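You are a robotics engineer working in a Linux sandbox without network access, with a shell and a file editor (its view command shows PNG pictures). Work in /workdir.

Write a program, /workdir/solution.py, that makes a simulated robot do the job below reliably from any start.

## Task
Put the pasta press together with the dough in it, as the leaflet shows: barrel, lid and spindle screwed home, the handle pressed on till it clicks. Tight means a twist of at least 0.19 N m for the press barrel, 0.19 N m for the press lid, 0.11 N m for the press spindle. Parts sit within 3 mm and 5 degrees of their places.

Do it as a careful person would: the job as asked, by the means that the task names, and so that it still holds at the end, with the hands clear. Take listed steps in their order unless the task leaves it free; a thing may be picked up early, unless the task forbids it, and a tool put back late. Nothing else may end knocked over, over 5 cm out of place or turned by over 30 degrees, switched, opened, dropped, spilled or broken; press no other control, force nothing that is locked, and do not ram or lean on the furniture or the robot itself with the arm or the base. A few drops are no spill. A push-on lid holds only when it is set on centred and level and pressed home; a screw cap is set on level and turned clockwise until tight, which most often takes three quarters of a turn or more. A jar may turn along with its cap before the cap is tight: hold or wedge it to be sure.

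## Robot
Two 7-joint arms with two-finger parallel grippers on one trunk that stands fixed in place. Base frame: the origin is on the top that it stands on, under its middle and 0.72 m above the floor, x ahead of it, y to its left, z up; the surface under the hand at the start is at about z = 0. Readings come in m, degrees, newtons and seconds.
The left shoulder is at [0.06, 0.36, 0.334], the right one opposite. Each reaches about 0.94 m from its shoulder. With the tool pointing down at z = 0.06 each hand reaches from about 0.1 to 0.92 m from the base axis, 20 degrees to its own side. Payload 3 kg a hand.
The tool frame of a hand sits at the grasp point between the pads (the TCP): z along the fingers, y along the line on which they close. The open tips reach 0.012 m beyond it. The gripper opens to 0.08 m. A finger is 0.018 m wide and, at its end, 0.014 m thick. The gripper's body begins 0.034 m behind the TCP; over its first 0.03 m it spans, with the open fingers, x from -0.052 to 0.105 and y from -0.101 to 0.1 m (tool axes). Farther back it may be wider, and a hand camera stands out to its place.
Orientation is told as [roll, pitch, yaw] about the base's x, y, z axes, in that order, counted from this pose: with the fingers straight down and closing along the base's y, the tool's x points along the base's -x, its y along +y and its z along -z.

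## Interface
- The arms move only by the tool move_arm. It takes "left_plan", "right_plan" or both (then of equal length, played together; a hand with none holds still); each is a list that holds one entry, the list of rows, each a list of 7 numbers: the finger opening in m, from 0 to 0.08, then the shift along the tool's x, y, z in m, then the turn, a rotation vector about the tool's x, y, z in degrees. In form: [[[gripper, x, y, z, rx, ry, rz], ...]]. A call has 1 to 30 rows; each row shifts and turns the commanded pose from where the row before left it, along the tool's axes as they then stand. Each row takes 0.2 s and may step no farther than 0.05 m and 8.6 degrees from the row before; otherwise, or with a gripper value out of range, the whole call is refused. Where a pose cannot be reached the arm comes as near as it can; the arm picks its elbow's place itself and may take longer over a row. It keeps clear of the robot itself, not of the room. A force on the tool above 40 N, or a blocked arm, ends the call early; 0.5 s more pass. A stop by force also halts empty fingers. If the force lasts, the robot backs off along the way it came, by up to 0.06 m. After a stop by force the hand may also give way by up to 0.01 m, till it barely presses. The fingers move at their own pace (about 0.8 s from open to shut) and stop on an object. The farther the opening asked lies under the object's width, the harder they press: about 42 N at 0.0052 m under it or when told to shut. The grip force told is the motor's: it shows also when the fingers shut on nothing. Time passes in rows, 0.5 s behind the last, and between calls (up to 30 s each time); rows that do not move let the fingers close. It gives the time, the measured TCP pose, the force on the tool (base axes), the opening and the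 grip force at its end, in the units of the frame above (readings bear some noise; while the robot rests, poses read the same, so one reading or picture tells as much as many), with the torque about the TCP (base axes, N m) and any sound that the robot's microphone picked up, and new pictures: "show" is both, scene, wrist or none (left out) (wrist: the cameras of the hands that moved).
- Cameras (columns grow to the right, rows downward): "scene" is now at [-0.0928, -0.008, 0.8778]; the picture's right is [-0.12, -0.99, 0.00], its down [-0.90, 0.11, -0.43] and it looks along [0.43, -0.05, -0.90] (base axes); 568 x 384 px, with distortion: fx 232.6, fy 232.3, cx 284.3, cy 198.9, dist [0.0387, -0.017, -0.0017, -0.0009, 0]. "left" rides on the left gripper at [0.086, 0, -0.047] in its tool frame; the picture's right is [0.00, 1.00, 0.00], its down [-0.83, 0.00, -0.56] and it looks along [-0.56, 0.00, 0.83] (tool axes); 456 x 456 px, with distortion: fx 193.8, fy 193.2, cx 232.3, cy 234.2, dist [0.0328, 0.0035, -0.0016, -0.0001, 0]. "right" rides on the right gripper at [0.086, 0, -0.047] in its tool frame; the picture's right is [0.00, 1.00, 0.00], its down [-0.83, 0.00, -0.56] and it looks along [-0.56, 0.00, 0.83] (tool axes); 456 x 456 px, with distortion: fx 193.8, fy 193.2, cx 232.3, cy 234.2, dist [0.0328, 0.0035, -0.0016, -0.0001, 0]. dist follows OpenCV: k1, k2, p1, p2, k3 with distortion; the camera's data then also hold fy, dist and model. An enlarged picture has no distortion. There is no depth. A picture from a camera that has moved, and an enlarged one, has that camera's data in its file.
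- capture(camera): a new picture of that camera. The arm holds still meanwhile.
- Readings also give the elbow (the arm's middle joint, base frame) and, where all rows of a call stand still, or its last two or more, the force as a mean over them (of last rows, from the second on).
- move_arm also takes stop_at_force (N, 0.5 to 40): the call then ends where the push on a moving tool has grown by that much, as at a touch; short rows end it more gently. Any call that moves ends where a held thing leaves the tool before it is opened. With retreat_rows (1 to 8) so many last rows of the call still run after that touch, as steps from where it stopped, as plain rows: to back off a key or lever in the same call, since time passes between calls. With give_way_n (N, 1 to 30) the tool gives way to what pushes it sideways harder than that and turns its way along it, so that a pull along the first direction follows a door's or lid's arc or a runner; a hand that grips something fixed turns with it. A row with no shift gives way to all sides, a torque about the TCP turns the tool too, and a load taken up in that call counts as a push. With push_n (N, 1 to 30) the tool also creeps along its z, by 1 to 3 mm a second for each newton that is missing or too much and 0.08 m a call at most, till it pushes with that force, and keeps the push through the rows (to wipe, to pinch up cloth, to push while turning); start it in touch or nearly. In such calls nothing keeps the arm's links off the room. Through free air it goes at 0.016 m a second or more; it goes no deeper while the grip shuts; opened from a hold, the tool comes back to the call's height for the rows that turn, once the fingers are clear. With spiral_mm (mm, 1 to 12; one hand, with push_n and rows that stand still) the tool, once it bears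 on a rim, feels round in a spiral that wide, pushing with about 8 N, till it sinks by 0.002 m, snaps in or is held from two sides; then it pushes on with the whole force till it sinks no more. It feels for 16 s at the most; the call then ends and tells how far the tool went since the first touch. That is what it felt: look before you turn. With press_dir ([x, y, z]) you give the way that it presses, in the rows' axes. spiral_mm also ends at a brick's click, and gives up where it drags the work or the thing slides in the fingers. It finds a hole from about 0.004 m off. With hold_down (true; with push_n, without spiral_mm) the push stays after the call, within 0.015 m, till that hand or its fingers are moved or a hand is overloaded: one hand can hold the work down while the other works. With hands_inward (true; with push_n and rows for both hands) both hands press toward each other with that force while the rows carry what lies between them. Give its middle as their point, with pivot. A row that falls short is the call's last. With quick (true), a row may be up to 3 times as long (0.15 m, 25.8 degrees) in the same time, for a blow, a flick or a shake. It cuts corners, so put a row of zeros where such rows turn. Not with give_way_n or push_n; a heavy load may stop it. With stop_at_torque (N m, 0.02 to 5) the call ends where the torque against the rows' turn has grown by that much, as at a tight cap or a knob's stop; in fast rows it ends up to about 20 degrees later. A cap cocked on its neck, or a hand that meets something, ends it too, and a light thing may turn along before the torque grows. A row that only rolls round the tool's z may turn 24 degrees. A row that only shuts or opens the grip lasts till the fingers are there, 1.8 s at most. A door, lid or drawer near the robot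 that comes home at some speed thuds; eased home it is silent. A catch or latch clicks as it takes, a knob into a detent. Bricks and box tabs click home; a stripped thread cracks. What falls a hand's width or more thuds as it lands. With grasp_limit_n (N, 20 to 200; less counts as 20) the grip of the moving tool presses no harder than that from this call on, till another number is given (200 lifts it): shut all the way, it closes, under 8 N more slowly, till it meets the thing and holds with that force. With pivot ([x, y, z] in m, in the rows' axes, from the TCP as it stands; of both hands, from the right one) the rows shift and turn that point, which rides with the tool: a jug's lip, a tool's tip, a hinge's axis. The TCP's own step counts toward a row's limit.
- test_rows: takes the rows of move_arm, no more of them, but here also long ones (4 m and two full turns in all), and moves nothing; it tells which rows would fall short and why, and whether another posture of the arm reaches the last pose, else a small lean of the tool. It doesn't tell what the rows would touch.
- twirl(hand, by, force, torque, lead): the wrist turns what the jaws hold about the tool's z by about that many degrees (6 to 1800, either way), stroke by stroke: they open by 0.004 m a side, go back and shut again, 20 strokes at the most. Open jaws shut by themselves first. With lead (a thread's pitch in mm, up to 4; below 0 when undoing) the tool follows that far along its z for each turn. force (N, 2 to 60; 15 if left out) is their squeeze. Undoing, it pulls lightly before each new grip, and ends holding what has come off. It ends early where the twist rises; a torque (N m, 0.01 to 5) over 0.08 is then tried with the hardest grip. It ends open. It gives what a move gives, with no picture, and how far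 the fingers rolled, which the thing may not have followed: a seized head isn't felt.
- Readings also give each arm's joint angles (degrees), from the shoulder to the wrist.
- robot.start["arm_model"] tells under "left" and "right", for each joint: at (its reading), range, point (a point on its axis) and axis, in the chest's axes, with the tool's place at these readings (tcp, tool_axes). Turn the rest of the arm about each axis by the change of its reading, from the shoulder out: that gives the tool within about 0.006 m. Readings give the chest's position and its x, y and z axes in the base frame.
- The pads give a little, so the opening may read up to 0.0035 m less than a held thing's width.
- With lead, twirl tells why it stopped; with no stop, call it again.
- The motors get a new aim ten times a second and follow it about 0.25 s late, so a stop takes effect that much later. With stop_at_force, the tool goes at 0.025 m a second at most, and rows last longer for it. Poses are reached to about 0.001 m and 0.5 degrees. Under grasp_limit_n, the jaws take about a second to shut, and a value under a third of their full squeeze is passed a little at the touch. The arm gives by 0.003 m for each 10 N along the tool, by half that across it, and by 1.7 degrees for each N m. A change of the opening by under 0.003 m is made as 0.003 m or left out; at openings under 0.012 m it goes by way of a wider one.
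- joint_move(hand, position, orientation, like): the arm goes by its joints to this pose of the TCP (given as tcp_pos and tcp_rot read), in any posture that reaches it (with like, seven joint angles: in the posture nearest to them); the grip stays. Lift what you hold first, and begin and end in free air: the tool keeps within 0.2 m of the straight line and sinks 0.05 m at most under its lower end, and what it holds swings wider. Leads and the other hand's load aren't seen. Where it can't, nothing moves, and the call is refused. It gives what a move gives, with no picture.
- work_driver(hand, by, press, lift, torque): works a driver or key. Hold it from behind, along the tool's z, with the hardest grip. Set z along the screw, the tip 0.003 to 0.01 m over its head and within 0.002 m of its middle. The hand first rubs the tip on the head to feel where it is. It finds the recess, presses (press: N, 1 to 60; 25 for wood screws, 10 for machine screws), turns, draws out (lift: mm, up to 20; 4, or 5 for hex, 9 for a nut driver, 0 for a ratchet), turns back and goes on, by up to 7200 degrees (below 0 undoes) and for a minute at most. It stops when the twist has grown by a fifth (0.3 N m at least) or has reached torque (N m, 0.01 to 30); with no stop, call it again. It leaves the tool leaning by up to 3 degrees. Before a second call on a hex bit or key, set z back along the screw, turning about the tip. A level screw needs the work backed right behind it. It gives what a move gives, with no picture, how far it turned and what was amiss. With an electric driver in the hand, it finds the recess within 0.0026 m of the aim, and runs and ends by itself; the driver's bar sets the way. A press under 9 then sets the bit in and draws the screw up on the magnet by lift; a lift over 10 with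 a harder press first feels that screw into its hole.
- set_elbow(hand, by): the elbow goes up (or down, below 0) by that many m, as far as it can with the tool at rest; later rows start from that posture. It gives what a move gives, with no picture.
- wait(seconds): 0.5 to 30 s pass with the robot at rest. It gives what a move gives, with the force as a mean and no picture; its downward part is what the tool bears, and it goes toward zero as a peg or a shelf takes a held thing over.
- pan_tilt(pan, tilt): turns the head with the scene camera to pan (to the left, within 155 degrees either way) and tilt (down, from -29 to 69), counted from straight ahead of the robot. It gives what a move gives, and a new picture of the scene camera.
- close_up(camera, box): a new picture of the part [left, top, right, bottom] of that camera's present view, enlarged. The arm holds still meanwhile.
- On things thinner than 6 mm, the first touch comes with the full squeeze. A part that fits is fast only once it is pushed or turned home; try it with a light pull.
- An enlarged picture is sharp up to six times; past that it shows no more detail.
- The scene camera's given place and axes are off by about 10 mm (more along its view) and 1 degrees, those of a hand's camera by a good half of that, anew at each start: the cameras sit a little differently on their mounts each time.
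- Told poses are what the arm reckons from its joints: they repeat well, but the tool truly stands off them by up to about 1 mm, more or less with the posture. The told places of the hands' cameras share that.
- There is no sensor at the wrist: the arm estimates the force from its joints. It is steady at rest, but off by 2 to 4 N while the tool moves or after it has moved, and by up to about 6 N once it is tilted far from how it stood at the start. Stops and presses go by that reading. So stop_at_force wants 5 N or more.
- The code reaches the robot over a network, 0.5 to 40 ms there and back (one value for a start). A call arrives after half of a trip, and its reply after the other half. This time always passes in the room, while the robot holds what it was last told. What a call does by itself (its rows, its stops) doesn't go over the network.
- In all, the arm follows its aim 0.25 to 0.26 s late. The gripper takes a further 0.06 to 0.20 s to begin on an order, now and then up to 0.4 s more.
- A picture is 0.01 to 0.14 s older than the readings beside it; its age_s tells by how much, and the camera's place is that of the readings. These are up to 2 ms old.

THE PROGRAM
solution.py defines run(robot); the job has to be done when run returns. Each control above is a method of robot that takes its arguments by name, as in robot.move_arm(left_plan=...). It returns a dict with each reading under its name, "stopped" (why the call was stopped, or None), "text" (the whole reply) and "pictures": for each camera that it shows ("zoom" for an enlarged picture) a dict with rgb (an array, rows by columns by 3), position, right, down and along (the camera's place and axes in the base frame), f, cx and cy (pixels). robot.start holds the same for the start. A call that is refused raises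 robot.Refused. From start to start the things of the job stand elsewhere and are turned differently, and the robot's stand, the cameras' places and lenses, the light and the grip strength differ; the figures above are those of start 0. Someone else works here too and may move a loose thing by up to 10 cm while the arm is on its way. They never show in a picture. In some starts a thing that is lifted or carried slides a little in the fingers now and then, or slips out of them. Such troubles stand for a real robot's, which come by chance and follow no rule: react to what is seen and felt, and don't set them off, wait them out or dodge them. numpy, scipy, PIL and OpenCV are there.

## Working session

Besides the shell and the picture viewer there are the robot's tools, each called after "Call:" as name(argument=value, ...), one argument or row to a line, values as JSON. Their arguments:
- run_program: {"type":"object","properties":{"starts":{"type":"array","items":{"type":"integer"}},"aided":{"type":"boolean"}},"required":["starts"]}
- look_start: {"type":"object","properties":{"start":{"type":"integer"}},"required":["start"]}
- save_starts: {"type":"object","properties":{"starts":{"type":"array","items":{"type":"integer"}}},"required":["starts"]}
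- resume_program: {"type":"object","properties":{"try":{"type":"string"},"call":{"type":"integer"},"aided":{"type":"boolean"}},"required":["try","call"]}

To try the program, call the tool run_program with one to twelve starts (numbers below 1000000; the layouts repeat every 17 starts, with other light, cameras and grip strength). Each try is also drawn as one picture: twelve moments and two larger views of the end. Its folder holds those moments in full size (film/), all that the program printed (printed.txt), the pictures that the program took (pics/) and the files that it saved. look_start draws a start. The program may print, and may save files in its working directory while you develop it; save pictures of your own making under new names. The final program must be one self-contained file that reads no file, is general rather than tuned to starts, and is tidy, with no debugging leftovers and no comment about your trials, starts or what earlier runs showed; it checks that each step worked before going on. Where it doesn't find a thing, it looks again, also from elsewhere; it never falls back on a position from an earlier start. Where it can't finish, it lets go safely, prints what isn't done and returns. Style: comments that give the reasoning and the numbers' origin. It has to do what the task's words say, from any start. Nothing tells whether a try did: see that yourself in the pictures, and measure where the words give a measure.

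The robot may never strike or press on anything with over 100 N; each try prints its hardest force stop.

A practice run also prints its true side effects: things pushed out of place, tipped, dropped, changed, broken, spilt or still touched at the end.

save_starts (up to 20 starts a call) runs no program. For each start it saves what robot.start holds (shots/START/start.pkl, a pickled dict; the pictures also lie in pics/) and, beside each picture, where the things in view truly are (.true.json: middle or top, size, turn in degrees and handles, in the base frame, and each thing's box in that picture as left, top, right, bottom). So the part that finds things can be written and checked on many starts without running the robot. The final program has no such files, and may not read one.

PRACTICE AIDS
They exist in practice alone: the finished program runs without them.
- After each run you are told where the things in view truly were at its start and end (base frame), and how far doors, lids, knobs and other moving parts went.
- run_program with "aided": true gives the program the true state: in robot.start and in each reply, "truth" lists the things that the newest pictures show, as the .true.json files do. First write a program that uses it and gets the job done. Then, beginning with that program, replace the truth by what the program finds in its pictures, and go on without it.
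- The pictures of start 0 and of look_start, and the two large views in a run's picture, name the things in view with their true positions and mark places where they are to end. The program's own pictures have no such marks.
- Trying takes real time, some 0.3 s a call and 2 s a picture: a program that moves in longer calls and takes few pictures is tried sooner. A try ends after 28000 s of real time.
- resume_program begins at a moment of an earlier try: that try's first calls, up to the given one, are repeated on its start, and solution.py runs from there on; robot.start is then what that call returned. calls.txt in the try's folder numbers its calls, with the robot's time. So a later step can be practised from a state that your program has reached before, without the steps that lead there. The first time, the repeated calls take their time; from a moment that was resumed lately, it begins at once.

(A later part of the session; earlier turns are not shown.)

```bash
cd /workdir/dev; wc -l src/*.py dbg.py; cat build.sh; cat src/10_geometry.py src/20_kinematics.py src/30_planner.py
```

```text
    85 src/10_geometry.py
    72 src/20_kinematics.py
   202 src/30_planner.py
   123 src/40_camera.py
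   138 src/50_shapes.py
   113 src/55_fitting.py
   112 src/60_arm.py
    74 src/65_eye.py
    52 src/70_relief.py
    55 src/72_parts.py
   126 src/74_finding.py
   121 src/76_holds.py
    69 src/80_scene.py
    63 src/82_moving.py
   171 src/84_looking.py
   102 src/86_routes.py
   174 src/88_handling.py
   106 src/90_job.py
    64 dbg.py
  2022 total
#!/bin/bash
cd /workdir/dev; cat src/*.py "$@" > ../solution.py; python3 -m pyflakes ../solution.py 2>/dev/null; python3 -c "import runpy;runpy.run_path('../solution.py')"
import functools
import itertools
from typing import NamedTuple, Optional

import cv2
import numpy as np
from scipy import ndimage
from scipy.spatial import cKDTree
from scipy.spatial.transform import Rotation

# ---------------------------------------------------------------- geometry
# Lengths are in m, angles in degrees; a pose is a 4 x 4 matrix.

MM = 0.001
X, Y, Z = np.eye(3)
TOOL_DOWN = np.diag([-1.0, 1.0, -1.0])  # the tool's axes at roll, pitch, yaw = 0


def unit(v):
    return v / np.maximum(np.linalg.norm(v, axis=-1, keepdims=True), 1e-12)


def turn(axis, degrees):
    """Rotation matrix about an axis; an array of angles gives an array of matrices."""
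    angle = np.radians(np.asarray(degrees, float))[..., None, None]
    k = np.cross(np.eye(3), axis)
    return np.eye(3) + np.sin(angle) * k + (1 - np.cos(angle)) * (k @ k)


def pose(position=(0, 0, 0), rotation=np.eye(3)):
    position, rotation = np.asarray(position, float), np.asarray(rotation, float)
    out = np.zeros(np.broadcast_shapes(position.shape[:-1], rotation.shape[:-2]) + (4, 4))
    out[..., :3, :3], out[..., :3, 3], out[..., 3, 3] = rotation, position, 1
    return out


def inverse(frame):
    return np.linalg.inv(frame)


def apply(frame, points):
    return np.asarray(points) @ np.swapaxes(frame[..., :3, :3], -1, -2) + (
        frame[:3, 3] if frame.ndim == 2 else frame[..., None, :3, 3])


def shifted(frame, by):
    """The pose moved by a vector in base axes."""
    return pose(by) @ frame


def nudge(six):
    """Small motion from a shift (m) and a rotation vector (radians)."""
    return pose(six[:3], Rotation.from_rotvec(six[3:6]).as_matrix())


def angle_between(a, b):
    return np.degrees(np.arccos(np.clip(unit(a) @ unit(b), -1, 1)))


def gap(a, b):
    """Distance and angle between two poses."""
    spin = Rotation.from_matrix(a[:3, :3].T @ b[:3, :3]).magnitude()
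    return np.linalg.norm(a[:3, 3] - b[:3, 3]), np.degrees(spin)


def aligning(a, b):
    """The smallest rotation that takes direction a to direction b."""
    axis = np.cross(a, b)
    if np.linalg.norm(axis) < 1e-9:
        axis = np.cross(a, X if abs(a[0]) < 0.9 else Y)
    return turn(unit(axis), angle_between(a, b))


def between(a, b, count):
    """Poses along the straight way from a to b, both included."""
    share = np.linspace(0, 1, count)[:, None]
    spin = Rotation.from_matrix(a[:3, :3].T @ b[:3, :3]).as_rotvec()
    return pose(a[:3, 3] + share * (b[:3, 3] - a[:3, 3]),
                a[:3, :3] @ Rotation.from_rotvec(share * spin).as_matrix())


def grid(*axes):
    return np.stack(np.meshgrid(*axes, indexing="ij"), -1).reshape(-1, len(axes))


# -------------------------------------------------------------- kinematics
# The chain is robot.start["arm_model"] wound back to a straight, upright arm
# (joint 6 reads 180 there), in m from the shoulder. The left arm's roll joints
# count the other way round.

SHOULDER = {"left": np.array([0.06, 0.36, 0.334]), "right": np.array([0.06, -0.36, 0.334])}
SENSE = {"left": np.array([-1, 1, -1, 1, -1, 1, -1]), "right": np.ones(7)}
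STRAIGHT = np.array([0, 0, 0, 0, 0, 180, 0])
JOINT_LOW = np.array([-164, -99, -164, 6, -164, -33, -209])
JOINT_HIGH = np.array([164, 99, 164, 174, 164, 179, 119])
ELBOW, WRIST, TCP = np.array([[0.0825, 0, 0.316], [0, 0, 0.7], [0.088, 0, 0.493]])
JOINT_AXES = (Z, Y, Z, Y, Z, Y, -Z)
JOINT_POINTS = (np.zeros(3),) * 3 + (ELBOW, WRIST, WRIST, TCP)


def link_frames(side, joints):
    """Frames of the base and the seven links for rows of joint readings: (8, n, 4, 4)."""
    angles = (np.atleast_2d(joints) - STRAIGHT) * SENSE[side]
    frames = [pose(np.tile(SHOULDER[side], (len(angles), 1)))]
    for axis, point, angle in zip(JOINT_AXES, JOINT_POINTS, angles.T):
        rotation = turn(axis, angle)
        frames.append(frames[-1] @ pose(point - rotation @ point, rotation))
    return np.array(frames)


def tool_poses(side, joints):
    return link_frames(side, joints)[7] @ pose(TCP, TOOL_DOWN)


def postures(side, tools, roll):
    """Inverse kinematics in closed form. The seventh joint's reading (roll, one for each
    tool pose) settles the arm's spare freedom; two wrist and two shoulder branches remain.
    Gives (n, 4, 7) readings, NaN where a branch does not exist or passes a joint's range."""
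    def times(matrices, vectors):
        return np.einsum("...ij,...j->...i", matrices, vectors)

    def bearing(v):
        return np.degrees(np.arctan2(v[..., 0], v[..., 2]))

    def arccos(c):
        return np.degrees(np.arccos(np.where(np.abs(c) <= 1, c, np.nan)))

    def heading(v):
        return np.degrees(np.arctan2(v[..., 1], v[..., 0]))

    q7 = roll * SENSE[side][6]
    link6 = tools[:, :3, :3] @ TOOL_DOWN @ turn(Z, q7)
    wrist = tools[:, :3, 3] - SHOULDER[side] + link6 @ (WRIST - TCP)
    forearm = WRIST - ELBOW
    a, b = np.linalg.norm(ELBOW), np.linalg.norm(forearm)
    q4 = bearing(ELBOW) - bearing(forearm) + arccos(((wrist ** 2).sum(1) - a * a - b * b) / (2 * a * b))
    in_link4 = turn(Y, -q4) @ ELBOW + forearm
    in_link6 = times(np.swapaxes(link6, 1, 2), wrist)
    spread = arccos(in_link4[:, 2] / np.hypot(in_link6[:, 0], in_link6[:, 2]))
    branches = []
    for q6 in (spread - bearing(in_link6), -spread - bearing(in_link6)):
        q5 = heading(in_link4) - heading(times(turn(Y, q6), in_link6))
        link3 = link6 @ turn(Y, -q6) @ turn(Z, -q5) @ turn(Y, -q4)
        q1, q2 = heading(link3[:, :, 2]), arccos(link3[:, 2, 2] * (1 - 1e-12))
        q3 = 180 - heading(link3[:, 2, :])
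        branches += [[q1, q2, q3, q4, q5, q6, q7], [q1 + 180, -q2, q3 + 180, q4, q5, q6, q7]]
    joints = np.transpose(branches, (2, 0, 1)) * SENSE[side] + STRAIGHT
    joints = (joints - JOINT_LOW) % 360 + JOINT_LOW
    joints[~(joints <= JOINT_HIGH).all(-1)] = np.nan
    return joints


def joint_room(joints):
    """Degrees left to the nearest end of a joint's range."""
    return np.minimum(joints - JOINT_LOW, JOINT_HIGH - joints).min(-1)


# ----------------------------------------------------- the robot's own shape
# Rows of balls (x, y, z, radius). The robot keeps its links off itself but not off
# the room, so every move is first checked against this model.

def rod(start, end, radius):
    count = int(np.linalg.norm(np.subtract(end, start)) / (0.8 * radius)) + 2
    return np.c_[np.linspace(start, end, count), np.full(count, radius)]


def rods(*each):
    return np.vstack([rod(*r) for r in each])


# The arm's base and links 1 to 7, on the straight arm, from the shoulder.
LINK_BALLS = (
    rods(((-0.09, 0, -0.28), (0, 0, -0.28), 0.08), ((0, 0, -0.25), (0, 0, -0.21), 0.066)),
    rods(((0, 0, -0.16), (0, -0.07, -0.01), 0.062)),
    rods(((0, 0, 0), (0, 0.07, 0), 0.06), ((0, 0.05, 0.05), (0, 0, 0.16), 0.062)),
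    rods(((0, 0, 0.2), (0.0825, 0.055, 0.316), 0.06)),
    rods(((0.0825, -0.055, 0.316), (0, 0, 0.42), 0.06)),
    rods(((0, 0, 0.45), (0, 0.01, 0.49), 0.06), ((0, 0.06, 0.55), (0, 0.09, 0.66), 0.038),
         ((0, 0.08, 0.7), (0, 0.04, 0.7), 0.054)),
    rods(((0, 0, 0.7), (0.088, 0, 0.7), 0.052), ((0.088, 0, 0.74), (0.088, 0, 0.67), 0.048)),
    rods(((0.088, 0, 0.64), (0.088, 0, 0.625), 0.046)),
)
LINK_OF_BALL = np.concatenate([[i] * len(b) for i, b in enumerate(LINK_BALLS)])
LINK_RADII = np.vstack(LINK_BALLS)[:, 3]
# The head's post with its foot and bracket, in the base frame.
TRUNK_BALLS = rods(((0, 0, 0.005), (0, 0, 0.04), 0.052), ((-0.12, 0, 0.095), (0.04, 0, 0.095), 0.034),
                   ((0, 0, 0.12), (0, 0, 0.8), 0.028), ((-0.08, 0, 0.86), (-0.04, 0, 0.86), 0.11))
# The hand in tool axes: the bar of its body, the box on its back, the camera on its stalk.
PALM_BALLS = rods(((0.008, -0.09, -0.046), (0.008, 0.09, -0.046), 0.0125),
                  ((-0.008, -0.09, -0.046), (-0.008, 0.09, -0.046), 0.0125),
                  ((0, -0.083, -0.066), (0, 0.083, -0.066), 0.023),
                  ((0, -0.08, -0.102), (0, 0.08, -0.102), 0.029),
                  ((-0.035, -0.006, -0.055), (-0.035, 0.006, -0.065), 0.022),
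                  ((0.04, 0, -0.085), (0.07, 0, -0.07), 0.014), ((0.084, 0, -0.064), (0.088, 0, -0.068), 0.024))
# One finger, y counted from its pad: 18 mm wide, 14 mm thick at the tip, bent outward behind it.
FINGER_BALLS = np.array([[x, 0.007, z, 0.007] for x in (-0.003, 0.003) for z in (0.005, -0.004)]
                        + [[0, 0.015, -0.016, 0.01], [0, 0.018, -0.028, 0.011]])
TIP = 0.012  # the fingers reach this far beyond the TCP
WIDE = 0.08  # the greatest opening


def other(side):
    return "left" if side == "right" else "right"


def hand_balls(opening):
    finger = FINGER_BALLS + [0, opening / 2, 0, 0]
    return np.vstack([PALM_BALLS, finger, finger * [1, -1, 1, 1]])


def link_centres(side, joints):
    frames = link_frames(side, joints)
    mirror = [1, SENSE[side][0], 1]  # the left arm is the right one's mirror image
    return np.concatenate([apply(f, b[:, :3] * mirror) for f, b in zip(frames, LINK_BALLS)], 1)


def robot_balls(side, joints):
    """One whole arm with its open hand, in the base frame."""
    hand = hand_balls(WIDE)
    return np.vstack([np.c_[link_centres(side, joints)[0], LINK_RADII],
                      np.c_[apply(tool_poses(side, joints)[0], hand[:, :3]), hand[:, 3]]])


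def ball_gaps(centres, radii, others, other_radii):
    """Least gap between two sets of balls, for each of n placings of the first (or of both)."""
    square = ((centres ** 2).sum(-1)[..., None] + (others ** 2).sum(-1)[..., None, :]
              - 2 * centres @ np.swapaxes(others, -1, -2))
    return (np.sqrt(np.maximum(square, 0)) - radii[:, None] - other_radii).min((-1, -2))


# ------------------------------------------------------------------ planning

AMPLE = 0.04  # more room than this counts no more
ARM_MARGIN = 0.012  # the links' balls are rough, and the arm picks its own elbow in a straight move
SELF_MARGIN = 0.008


class Space:
    """The room that one arm has, among clouds of obstacle points and beside the other arm."""

    def __init__(self, side, points, other_joints=None, load=None, floor=0.0):
        self.side, self.floor = side, floor
        self.tree = cKDTree(np.vstack([points, [[0, 0, -1]]]))
        self.load = np.zeros((0, 4)) if load is None else load
        bases = [LINK_BALLS[0] + [*SHOULDER[s], 0] for s in SHOULDER]
        self.fixed = np.vstack([TRUNK_BALLS, *bases])
        self.neighbour = bases[0][:1] * [0, 0, 9, 0] if other_joints is None else (
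            robot_balls(other(side), other_joints) + [0, 0, 0, 2 * SELF_MARGIN])

    def among_things(self, centres, radii):
        found = self.tree.query(centres, distance_upper_bound=radii.max() + AMPLE)[0]
        return np.minimum(found - radii, AMPLE).min(-1)

    def hand_room(self, tools, opening, table=True):
        """Room round the hand and its load. With table False, the fingers and the load may
        come down to the table top."""
        balls = np.vstack([hand_balls(opening), self.load])
        centres, radii = apply(tools, balls[:, :3]), balls[:, 3]
        above = (centres[..., 2] - radii)[:, :None if table else len(PALM_BALLS)].min(-1) - self.floor
        robot = np.vstack([self.fixed, self.neighbour])
        return np.min([self.among_things(centres, radii), above,
                       ball_gaps(centres, radii, robot[:, :3], robot[:, 3]) - SELF_MARGIN / 2], 0)

    def arm_room(self, joints):
        """Room round the links, and between the arm's outer and inner parts."""
        centres = link_centres(self.side, joints)
        moving, inner, outer = LINK_OF_BALL >= 3, np.isin(LINK_OF_BALL, (1, 2)), LINK_OF_BALL >= 5
        robot = np.vstack([self.fixed, self.neighbour])
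        hand = np.vstack([hand_balls(WIDE)[::2], self.load[::3]])
        ends = np.concatenate([centres[:, outer], apply(tool_poses(self.side, joints), hand[:, :3])], 1)
        links, radii = centres[:, moving], LINK_RADII[moving]
        forearm = np.flatnonzero(LINK_OF_BALL == 5)[:-3]
        return np.min([
            self.among_things(links, radii) - ARM_MARGIN,
            (links[..., 2] - radii).min(-1) - self.floor - ARM_MARGIN,
            ball_gaps(links, radii, robot[:, :3], robot[:, 3]) - SELF_MARGIN,
            ball_gaps(ends, np.r_[LINK_RADII[outer], hand[:, 3]], centres[:, inner], LINK_RADII[inner]) - SELF_MARGIN,
            ball_gaps(ends[:, outer.sum():], hand[:, 3], centres[:, forearm], LINK_RADII[forearm])], 0)

    def room(self, joints, opening):
        return np.minimum(self.hand_room(tool_poses(self.side, joints), opening), self.arm_room(joints))

    def rate(self, strokes, opening, near, spin=(0, 0), least=2 * MM):
        """For each stroke (n, m, 4, 4: tool poses passed in one straight move) the best posture
        at its first pose, and a merit of up to 0, or -inf where there is none. The last joint
        has to be free to turn the tool by spin (degrees back and forth) besides."""
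        count, length = strokes.shape[:2]
        merit, best = np.full(count, -np.inf), np.zeros((count, 7))
        hand = self.hand_room(strokes.reshape(-1, 4, 4), opening, False).reshape(count, length).min(1)
        rolls = np.arange(JOINT_LOW[6] + 6, JOINT_HIGH[6] - 5, 3.0)
        ends = rolls[:, None] + SENSE[self.side][6] * np.array(spin)
        rolls = rolls[((ends > JOINT_LOW[6]) & (ends < JOINT_HIGH[6])).all(1)]
        for i in np.flatnonzero(hand > least):
            joints = postures(self.side, np.tile(strokes[i], (len(rolls), 1, 1)), np.repeat(rolls, length))
            joints = joints.reshape(len(rolls), length, 4, 7).swapaxes(1, 2).reshape(-1, length, 7)
            slack = joint_room(joints).min(1)
            swing = np.ptp(joints, axis=1).max(1)
            good = (slack > 2) & (swing < 50)
            joints, slack, swing = joints[good], slack[good], swing[good]
            if not len(joints):
                continue
            # Away from the joints' ends, with a bent elbow and an untwisted arm, near the given posture.
            first = joints[:, 0]
            cost = (shortfall(slack, 20) + shortfall(joints[..., 3].min(1) - 27, 35) + swing / 200
                    + (np.abs(first[:, 2]) + np.abs(first[:, 4])) / 600 + np.abs(first - near).sum(1) / 2000)
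            few = np.argsort(cost)
            few = np.r_[few[:4], few[4::3]][:14]
            arm = self.arm_room(joints[few].reshape(-1, 7)).reshape(-1, length).min(1)
            cost = np.where(arm > 0, cost[few] + shortfall(arm, 0.025), np.inf)
            merit[i], best[i] = -cost.min() - 2 * shortfall(hand[i], 0.025), first[few[np.argmin(cost)]]
        return merit, best

    def passable(self, a, b, opening, need):
        """Is the straight way in joint angles clear? Near an end that has less room than is
        needed, that end's room has to do."""
        span = np.abs(b - a).max()
        share = np.linspace(0, 1, int(span / 2) + 3)
        room = self.room(a + share[:, None] * (b - a), opening)
        allowed = np.minimum(room[0] + share * span * MM / 2, room[-1] + (1 - share) * span * MM / 2)
        return bool((room >= np.minimum(need, allowed - 2 * MM)).all())

    def path(self, start, goal, opening):
        """Postures that lead from start to goal, or None. Two trees grow toward each other
        through random postures, then the corners are cut."""
        rng = np.random.default_rng(0)
        for need, tries in ((0.02, 150), (0.008, 500)):
            if self.passable(start, goal, opening, need):
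                return [goal]
            trees = [[[start]], [[goal]]]
            for n in range(tries):
                grow, meet = trees[n % 2], trees[1 - n % 2]
                # Most ways round lie a little above the straight one; a few need a wide detour.
                toward = start + rng.random() * (goal - start) + rng.normal(0, 10 + n / 4, 7)
                toward[1] -= 15 * rng.random()
                toward = np.clip(toward, JOINT_LOW + 5, JOINT_HIGH - 5)
                stem = min(grow, key=lambda way: np.abs(way[-1] - toward).sum())
                node = stem[-1] + (toward - stem[-1]) * min(1, 50 / np.abs(toward - stem[-1]).max())
                if self.room(node, opening)[0] < need or not self.passable(stem[-1], node, opening, need):
                    continue
                grow.append(stem + [node])
                rest = min(meet, key=lambda way: np.abs(way[-1] - node).sum())
                if self.passable(node, rest[-1], opening, need):
                    way = grow[-1] + rest[::-1]
                    return self.shortened(way[::-1] if n % 2 else way, opening, need)
        return None

    def shortened(self, way, opening, need):
        out, i = [], 0
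        while i < len(way) - 1:
            i = next((j for j in range(len(way) - 1, i + 1, -1) if self.passable(way[i], way[j], opening, need)), i + 1)
            out.append(way[i])
        return out


def shortfall(value, enough):
    """0 where there is enough, rising to 1 where there is none."""
    return np.clip(1 - value / enough, 0, 2) ** 2
```

```bash
cd /workdir/dev; cat src/40_camera.py src/50_shapes.py src/55_fitting.py
```

```text
# ------------------------------------------------------------------- cameras

# In the plane of View.chroma, with the grey table at the origin: hue and how far it may be off
# (degrees), least and greatest distance from grey.
COLOURS = {"green": (140, 30, 0.16, 2), "brass": (71, 10, 0.62, 3), "bronze": (52, 9, 0.55, 2),
           "dough": (78, 14, 0.2, 0.7), "blue": (226, 25, 0.25, 3), "wood": (34, 12, 0.2, 0.8),
           "steel": (0, 360, -1, 0.2), "thread": (0, 360, -1, 0.18)}


class View:
    """A picture with its camera's pose (x right, y down, z along the view) and lens, and the
    robot's own parts that stand in it, as (shape, pose)."""

    def __init__(self, picture, camera, own=(), cast=(0, 0)):
        self.rgb = np.asarray(picture["rgb"])
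        self.camera, self.own, self.cast = camera, own, cast
        self.f = np.array([picture["f"], picture.get("fy", picture["f"])])
        self.centre = np.array([picture["cx"], picture["cy"]])
        self.dist = np.array(picture.get("dist", np.zeros(5)))
        self.size = np.array(self.rgb.shape[1::-1])
        self.eye = camera[:3, 3]
        self.kept = {}

    def project(self, points):
        """Pixels of points in the base frame, by OpenCV's lens model; far off for what lies behind."""
        local = (np.asarray(points) - self.eye) @ self.camera[:3, :3]
        flat = local[..., :2] / np.maximum(local[..., 2:], 1e-4)
        if self.dist.any():
            k1, k2, p1, p2, k3 = self.dist
            x, y = flat[..., 0], flat[..., 1]
            square = np.minimum(x * x + y * y, 3)  # the polynomial folds back outside the picture
            flat = (flat * (1 + square * (k1 + square * (k2 + square * k3)))[..., None]
                    + np.stack([2 * p1 * x * y + p2 * (square + 2 * x * x),
                                2 * p2 * x * y + p1 * (square + 2 * y * y)], -1) * (square < 3)[..., None])
        return np.clip(flat * self.f + self.centre, -1e4, 1e4)

    def rays(self, pixels):
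        """Directions in which the pixels look, in the base frame."""
        flat = cv2.undistortPoints(((pixels - self.centre) / self.f)[:, None], np.eye(3), self.dist)[:, 0]
        return unit(np.c_[flat, np.ones(len(flat))]) @ self.camera[:3, :3].T

    def shows(self, pixels, border=2):
        return ((pixels >= border) & (pixels <= self.size - 1 - border)).all(-1)

    def pixel_size(self, point):
        """Metres that one pixel covers at a point."""
        return max((point - self.eye) @ self.camera[:3, 2], 0.02) / self.f[0]

    def smoothed(self, blur):
        blur = round(blur * 2) / 2 if blur > 1 else 0.7
        if blur not in self.kept:
            self.kept[blur] = cv2.GaussianBlur(self.rgb.astype(np.float32), (0, 0), blur)
        return self.kept[blur]

    def colours(self, pixels, blur=0.7):
        """Colours at pixel positions, from the picture smoothed by blur pixels."""
        return sampled(self.smoothed(blur), pixels)

    def edge_field(self, slack):
        """At each pixel, how much of an edge lies within slack pixels (0 to 1), times the cosine
        and sine of twice its direction: light on dark and dark on light then count alike."""
        slack = max(round(slack * 2) / 2, 1)
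        if ("edges", slack) not in self.kept:
            blur = max(0.7, slack / 2)
            gx, gy = (cv2.Sobel(self.smoothed(blur), -1, *d) / 8 for d in ((1, 0), (0, 1)))
            doubled = np.dstack([(gx * gx - gy * gy).mean(2), (2 * gx * gy).mean(2)])
            strength = np.sqrt((gx * gx + gy * gy).mean(2))
            field = doubled * (saturated(3 * max(blur, 1) * strength / edge_step(self.smoothed(blur)))
                               / (strength ** 2 + 1e-6))[..., None]
            self.kept["edges", slack] = cv2.GaussianBlur(field, (0, 0), slack / 2)
        return self.kept["edges", slack]

    def chroma(self, blur):
        """Logarithms of red to green and of green to blue: they do not change with the light's strength."""
        return -np.diff(np.log(self.smoothed(blur) + 3), axis=-1)

    def paint(self, colour):
        """How much each pixel looks like a colour of COLOURS, from 0 to 1."""
        if colour not in self.kept:
            a, b = np.moveaxis(self.chroma(0.7) - np.float32(self.cast), -1, 0)
            hue, spread, least, most = COLOURS[colour]
            off = np.abs((np.degrees(np.arctan2(b, a)) - hue + 180) % 360 - 180)
            depth = np.hypot(a, b)
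            like = ramp(spread - off, 6) * ramp(depth - least, 0.1) * ramp(most - depth, 0.1)
            if colour == "thread":  # grey as the table is, but it glints where the table is plain
                light = np.log(self.smoothed(0.7)[..., 1] + 10)
                blur = np.clip(0.003 / self.pixel_size(self.eye * [1, 1, 0]), 1.3, 12)
                swing = cv2.GaussianBlur(np.abs(light - cv2.GaussianBlur(light, (0, 0), blur)), (0, 0), blur / 2)
                like = like * ramp(swing - 0.05, 0.06)
            self.kept[colour] = like.astype(np.float32)
        return self.kept[colour]


def edge_step(colours):
    """A step of so many grey levels counts as half an edge; the top's marbling stays under it."""
    return 4.5 + 0.07 * colours.mean(-1)


def ramp(value, width):
    return np.clip(0.5 + value / width, 0, 1)


def sampled(image, pixels):
    flat = np.asarray(pixels, np.float32).reshape(-1, 2)
    rows = np.resize(flat, (len(flat) // 1000 + 1, 1000, 2))  # remap wants a picture of modest width
    found = cv2.remap(image, rows, None, cv2.INTER_LINEAR, borderMode=cv2.BORDER_REPLICATE)
    return found.reshape((-1,) + image.shape[2:])[:len(flat)].reshape(np.shape(pixels)[:-1] + image.shape[2:])


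def saturated(strength):
    return strength ** 2 / (1 + strength ** 2)


def told_camera(picture):
    axes = np.array([picture["right"], picture["down"], picture["along"]]).T
    return pose(picture["position"], Rotation.from_matrix(axes).as_matrix())


def told_tool(reading, side):
    rotation = Rotation.from_euler("xyz", reading[side + "_tcp_rot"], degrees=True).as_matrix()
    return pose(reading[side + "_tcp_pos"], rotation @ TOOL_DOWN)


# -------------------------------------------------------------------- shapes
# A shape is a few solids, given in mm. A solid tells which points lie in it, and which
# edges an eye sees on it: their points and directions, and which of them are outline.

class Lathe:
    """A solid of revolution about z. Its profile (radius, z) runs from the bottom outward,
    up the outside and back inward over the top."""

    CELL = 0.2 * MM

    def __init__(self, profile, frame=np.eye(4)):
        self.profile, self.frame = np.array(profile, float) * MM, frame
        self.low = self.profile[:, 1].min() - MM
        cells = (self.profile - [0, self.low]) / self.CELL
        self.section = np.zeros((cells.max(0).astype(int) + 6)[::-1], np.uint8)
        cv2.fillPoly(self.section, [cells.round().astype(np.int32)], 1)
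        self.section = cv2.erode(self.section, np.ones((3, 3)))  # so that no edge hides itself
        radius = self.profile[:, 0].max()
        self.bounds = np.array([[-radius, -radius, self.low + MM], [radius, radius, self.profile[:, 1].max()]])
        along = unit(np.roll(self.profile, -1, 0) - self.profile)
        self.normals = np.c_[along[:, 1], -along[:, 0]]

    def holds(self, points):
        column = np.minimum(np.hypot(points[..., 0], points[..., 1]) / self.CELL, self.section.shape[1] - 1)
        row = np.clip((points[..., 2] - self.low) / self.CELL, 0, self.section.shape[0] - 1)
        return self.section[row.round().astype(int), column.round().astype(int)] > 0

    def edges(self, eye, step):
        found = []
        for i, (radius, z) in enumerate(self.profile):
            if radius > 0:
                angle = np.linspace(0, 2 * np.pi, int(2 * np.pi * radius / step) + 4, endpoint=False)
                out = np.c_[np.cos(angle), np.sin(angle), 0 * angle]
                points = radius * out + z * Z
                facing = [((eye - points) * (r * out + h * Z)).sum(1) > 0 for r, h in self.normals[[i - 1, i]]]
                seen = facing[0] | facing[1]
                found.append((points[seen], np.cross(Z, out)[seen], (facing[0] ^ facing[1])[seen]))
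            # The two lines along which the eye grazes the outer face that starts here.
            (r, h), end = self.normals[i], self.profile[(i + 1) % len(self.profile)]
            count = int(abs(end[1] - z) / step + 0.3)
            if r > 0.5 and count:
                cosine = (radius - h / r * (eye[2] - z)) / max(np.hypot(*eye[:2]), 1e-6)
                for sign in (-1, 1) if abs(cosine) < 1 else ():
                    angle = np.arctan2(eye[1], eye[0]) + sign * np.arccos(cosine)
                    out = np.array([np.cos(angle), np.sin(angle), 0])
                    found.append(line(radius * out + z * Z, end[0] * out + end[1] * Z, count, True))
        return found


class Block:
    """A box between two corners; rounded edges stand back from the sharp ones by inset."""

    def __init__(self, low, high, inset=0.0, frame=np.eye(4)):
        self.bounds, self.inset, self.frame = np.array([low, high], float) * MM, inset * MM, frame

    def holds(self, points):
        skin = self.inset + 0.2 * MM
        return ((points > self.bounds[0] + skin) & (points < self.bounds[1] - skin)).all(-1)

    def edges(self, eye, step):
        found, inner = [], self.bounds + [[self.inset], [-self.inset]]
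        for along, ends in itertools.product(range(3), itertools.product((0, 1), repeat=2)):
            across = [(along + 1) % 3, (along + 2) % 3]
            facing = [(eye[k] > self.bounds[e, k]) == e for k, e in zip(across, ends)]
            if any(facing):
                both = inner.copy()
                both[:, across] = inner[list(ends), across]
                count = int((both[1, along] - both[0, along]) / step) + 1
                found.append(line(*both, count, not all(facing)))
        return found


class Wire(Block):
    """Straight edges without a body, as pairs of ends."""

    def __init__(self, ends, frame=np.eye(4)):
        super().__init__(np.min(ends, (0, 1)), np.max(ends, (0, 1)), frame=frame)
        self.ends = np.array(ends) * MM

    def holds(self, points):
        return np.zeros(points.shape[:-1], bool)

    def edges(self, eye, step):
        return [line(a, b, int(np.linalg.norm(b - a) / step) + 1, True) for a, b in self.ends]


def line(start, end, count, outline):
    share = (np.arange(count)[:, None] + 0.5) / count
    return start + share * (end - start), np.tile(unit(end - start), (count, 1)), np.full(count, outline)


class Shape:
    def __init__(self, *solids):
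        self.solids = solids
        corners = np.vstack([apply(s.frame, grid(*s.bounds.T)) for s in solids])
        self.bounds = np.array([corners.min(0), corners.max(0)])
        self.middle = self.bounds.mean(0)
        self.reach = np.linalg.norm(np.ptp(self.bounds, axis=0)) / 2

    def holds(self, points):
        return np.any([s.holds(apply(inverse(s.frame), points)) for s in self.solids], 0)

    def hides(self, points, eye):
        """Which of the points does the shape hide from the eye? Each line of sight is tried
        where it crosses a solid's bounds, in steps that begin short for an edge's own lip."""
        hidden = np.zeros(len(points), bool)
        for s in self.solids:
            back = inverse(s.frame)
            start = apply(back, points)
            sight = apply(back, eye) - start + 1e-9
            ends = (s.bounds[:, None] - start) / sight
            near = np.maximum(ends.min(0).max(1), 0.5 * MM / np.linalg.norm(sight, axis=1))
            far = np.minimum(ends.max(0).min(1), 1)
            i = np.flatnonzero((near < far) & ~hidden)
            shares = near[i, None] + (far - near)[i, None] * np.linspace(0.01, 1, 24) ** 1.7
            hidden[i] = s.holds(start[i, None] + shares[..., None] * sight[i, None]).any(1)
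        return hidden

    def edges(self, eye, step):
        """Points, directions and outline flags of the edges in sight, in the shape's frame."""
        found = [(apply(s.frame, p), d @ s.frame[:3, :3].T, o)
                 for s in self.solids for p, d, o in s.edges(apply(inverse(s.frame), eye), step)]
        points, directions, outline = (np.concatenate(column) for column in zip(*found))
        seen = ~self.hides(points, eye)
        return points[seen], directions[seen], outline[seen]

    @functools.cache
    def cloud(self, step=4 * MM):
        """Points that fill the shape, for keeping clear of it."""
        clouds = []
        for s in self.solids:
            points = grid(*[np.linspace(a + MM / 2, b - MM / 2, int((b - a) / step) + 2) for a, b in s.bounds.T])
            rims = [p for eye in (*np.eye(3), *-np.eye(3)) for p, _, _ in s.edges(eye, step)]
            clouds.append(apply(s.frame, np.vstack([points[s.holds(points)], *rims])))
        cloud = np.vstack(clouds)
        return cloud[np.unique((cloud / step * 1.5).round(), axis=0, return_index=True)[1]]


# ------------------------------------------------- fitting shapes to pictures

def edge_strength(view, pixels, normals, offsets, blur):
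    """How much of an edge there is (0 to 1) at offsets along each point's normal."""
    along = normals[:, ::-1] * [1, -1]
    spots = pixels[:, None] + offsets[:, None] * normals[:, None]
    half = max(blur, 1.0) * normals[:, None]
    step = np.mean([view.colours(spots + aside + half, blur) - view.colours(spots + aside - half, blur)
                    for aside in np.array([-1.5, 0, 1.5])[:, None, None, None] * blur * along[:, None]], 0)
    return 1.5 * np.linalg.norm(step, axis=-1) / np.sqrt(3) / edge_step(view.colours(spots, blur))


def in_sight(view, points, others=()):
    """Which points are hidden neither by the camera's own hand nor by the other things?"""
    seen = view.shows(view.project(points))
    for shape, at in [*others, *view.own]:
        back = inverse(at)
        seen[seen] = ~shape.hides(apply(back, points[seen]), apply(back, view.eye))
    return seen


def edges_in(view, shape, at, step, others=()):
    """A shape's edge points that a picture shows: in the base frame, as pixels with their
    normals, and with their weights (an outline is surer to show than a crease)."""
    points, directions, outline = shape.edges(apply(inverse(at), view.eye), step)
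    points, directions = apply(at, points), directions @ at[:3, :3].T
    pixels = view.project(points)
    along = view.project(points + 0.1 * MM * directions) - pixels
    seen = in_sight(view, points, others)
    seen &= np.linalg.norm(along, axis=1) * view.pixel_size(apply(at, shape.middle)) > 0.02 * MM
    return points[seen], pixels[seen], unit(along[seen])[:, ::-1] * [1, -1], np.where(outline[seen], 1.0, 0.4)


def edge_peaks(view, pixels, normals, reach, blur):
    """The edges within reach (pixels) along each normal: their offsets and worth, (n, m) each."""
    spacing = max(blur, 1.0) / 2
    offsets = np.arange(-int(reach / spacing) - 1, int(reach / spacing) + 2) * spacing
    strength = edge_strength(view, pixels, normals, offsets, blur)
    before, middle, after = strength[:, :-2], strength[:, 1:-1], strength[:, 2:]
    peak = (middle > before) & (middle >= after)
    exact = (before - after) / np.minimum(before - 2 * middle + after, -1e-6) / 2
    return offsets[1:-1] + spacing * np.clip(exact, -0.5, 0.5), saturated(middle) * peak


def pulled(offsets, worth, expected, spread):
    """Where the edges near the expected offsets draw each point, and how firmly (0 to 1)."""
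    share = worth * np.exp(-0.5 * ((offsets - expected[:, None]) / spread) ** 2)
    total = share.sum(1)
    return (share * offsets).sum(1) / np.maximum(total, 1e-9), total / (total + 0.25)


def outline_scores(view, shape, poses, slack, others=(), count=120):
    """How well a picture's edges agree with a shape at each of many like poses (about 0 for
    none, up to 1), forgiving errors of slack m. The first pose settles which edges show."""
    size = view.pixel_size(apply(poses[0], shape.middle))
    points, _, normals, weights = edges_in(view, shape, poses[0], max(shape.reach / 14, 2 * size), others)
    if len(points) < 8:
        return np.zeros(len(poses))
    some = np.linspace(0, len(points) - 1, min(count, len(points))).astype(int)
    pixels = view.project(apply(poses, apply(inverse(poses[0]), points[some])))
    x, y = normals[some].T
    agreement = sampled(view.edge_field(slack / size), pixels) * np.c_[x * x - y * y, 2 * x * y]
    return (agreement.sum(-1) * view.shows(pixels)) @ weights[some] / weights[some].sum()


def twisted(at, middle, six):
    """The pose moved by a shift and a small turn about a point, both in base axes."""
    return pose(middle) @ nudge(six) @ pose(-middle) @ at


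def refine(views, shape, at, freedom, reach, others=()):
    """Draw a shape's edges onto the pictures' from up to reach m off. Each row of freedom is a
    motion (shift, turn about the shape's middle) of the size that is to be expected.
    Gives the pose and the share of its edges that the pictures then bear out."""
    moved = np.zeros(len(freedom))
    middle = apply(at, shape.middle)
    sizes = [view.pixel_size(middle) for view in views]
    least = 2.5 * min(sizes)
    for span in np.geomspace(max(reach, least), least, max(int(np.log2(max(reach / least, 1)) + 2.5), 2)):
        found = []
        for view, size in zip(views, sizes):
            points, pixels, normals, weights = edges_in(view, shape, at, max(shape.reach / 30, 2 * size), others)
            if len(points) >= 6:
                far = max(span / size, 2.5)
                slopes = np.array([((view.project(points + 0.01 * (f[:3] + np.cross(f[3:], points - middle)))
                                     - pixels) * normals).sum(1) / 0.01 for f in freedom]).T
                found.append((*edge_peaks(view, pixels, normals, far, max(0.7, far / 6)), slopes, weights, far, size))
        if not found:
            return at, 0.0
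        # Neighbouring points err alike: all of them together count as 40 measurements.
        each = 40 / sum(len(f[0]) for f in found)
        step = np.zeros(len(freedom))
        for narrowing in np.geomspace(2, 5, 6):
            matrix, pull = np.eye(len(freedom)), -moved
            for offsets, worth, slopes, weights, far, _ in found:
                spread = max(far / narrowing, 0.7)
                target, firm = pulled(offsets, worth, slopes @ step, spread)
                weighted = slopes.T * weights * firm * each / spread ** 2
                matrix, pull = matrix + weighted @ slopes, pull + weighted @ target
            step = np.linalg.solve(matrix, pull)
        at, moved = twisted(at, middle, step @ freedom), moved + step
        middle = apply(at, shape.middle)
    borne = [(worth * (np.abs(offsets - (slopes @ step)[:, None]) < max(1.2, 0.25 * MM / size))).max(1) @ weights
             for offsets, worth, slopes, weights, _, size in found]
    return at, float(sum(borne) / sum(f[3].sum() for f in found))


def freedom_of(shifts=(), turns=()):
    """Rows for refine from (direction, m) and (axis, degrees) pairs."""
    return np.array([[*(d * np.asarray(v)), 0, 0, 0] for v, d in shifts]
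                    + [[0, 0, 0, *(np.radians(d) * np.asarray(v))] for v, d in turns])
```

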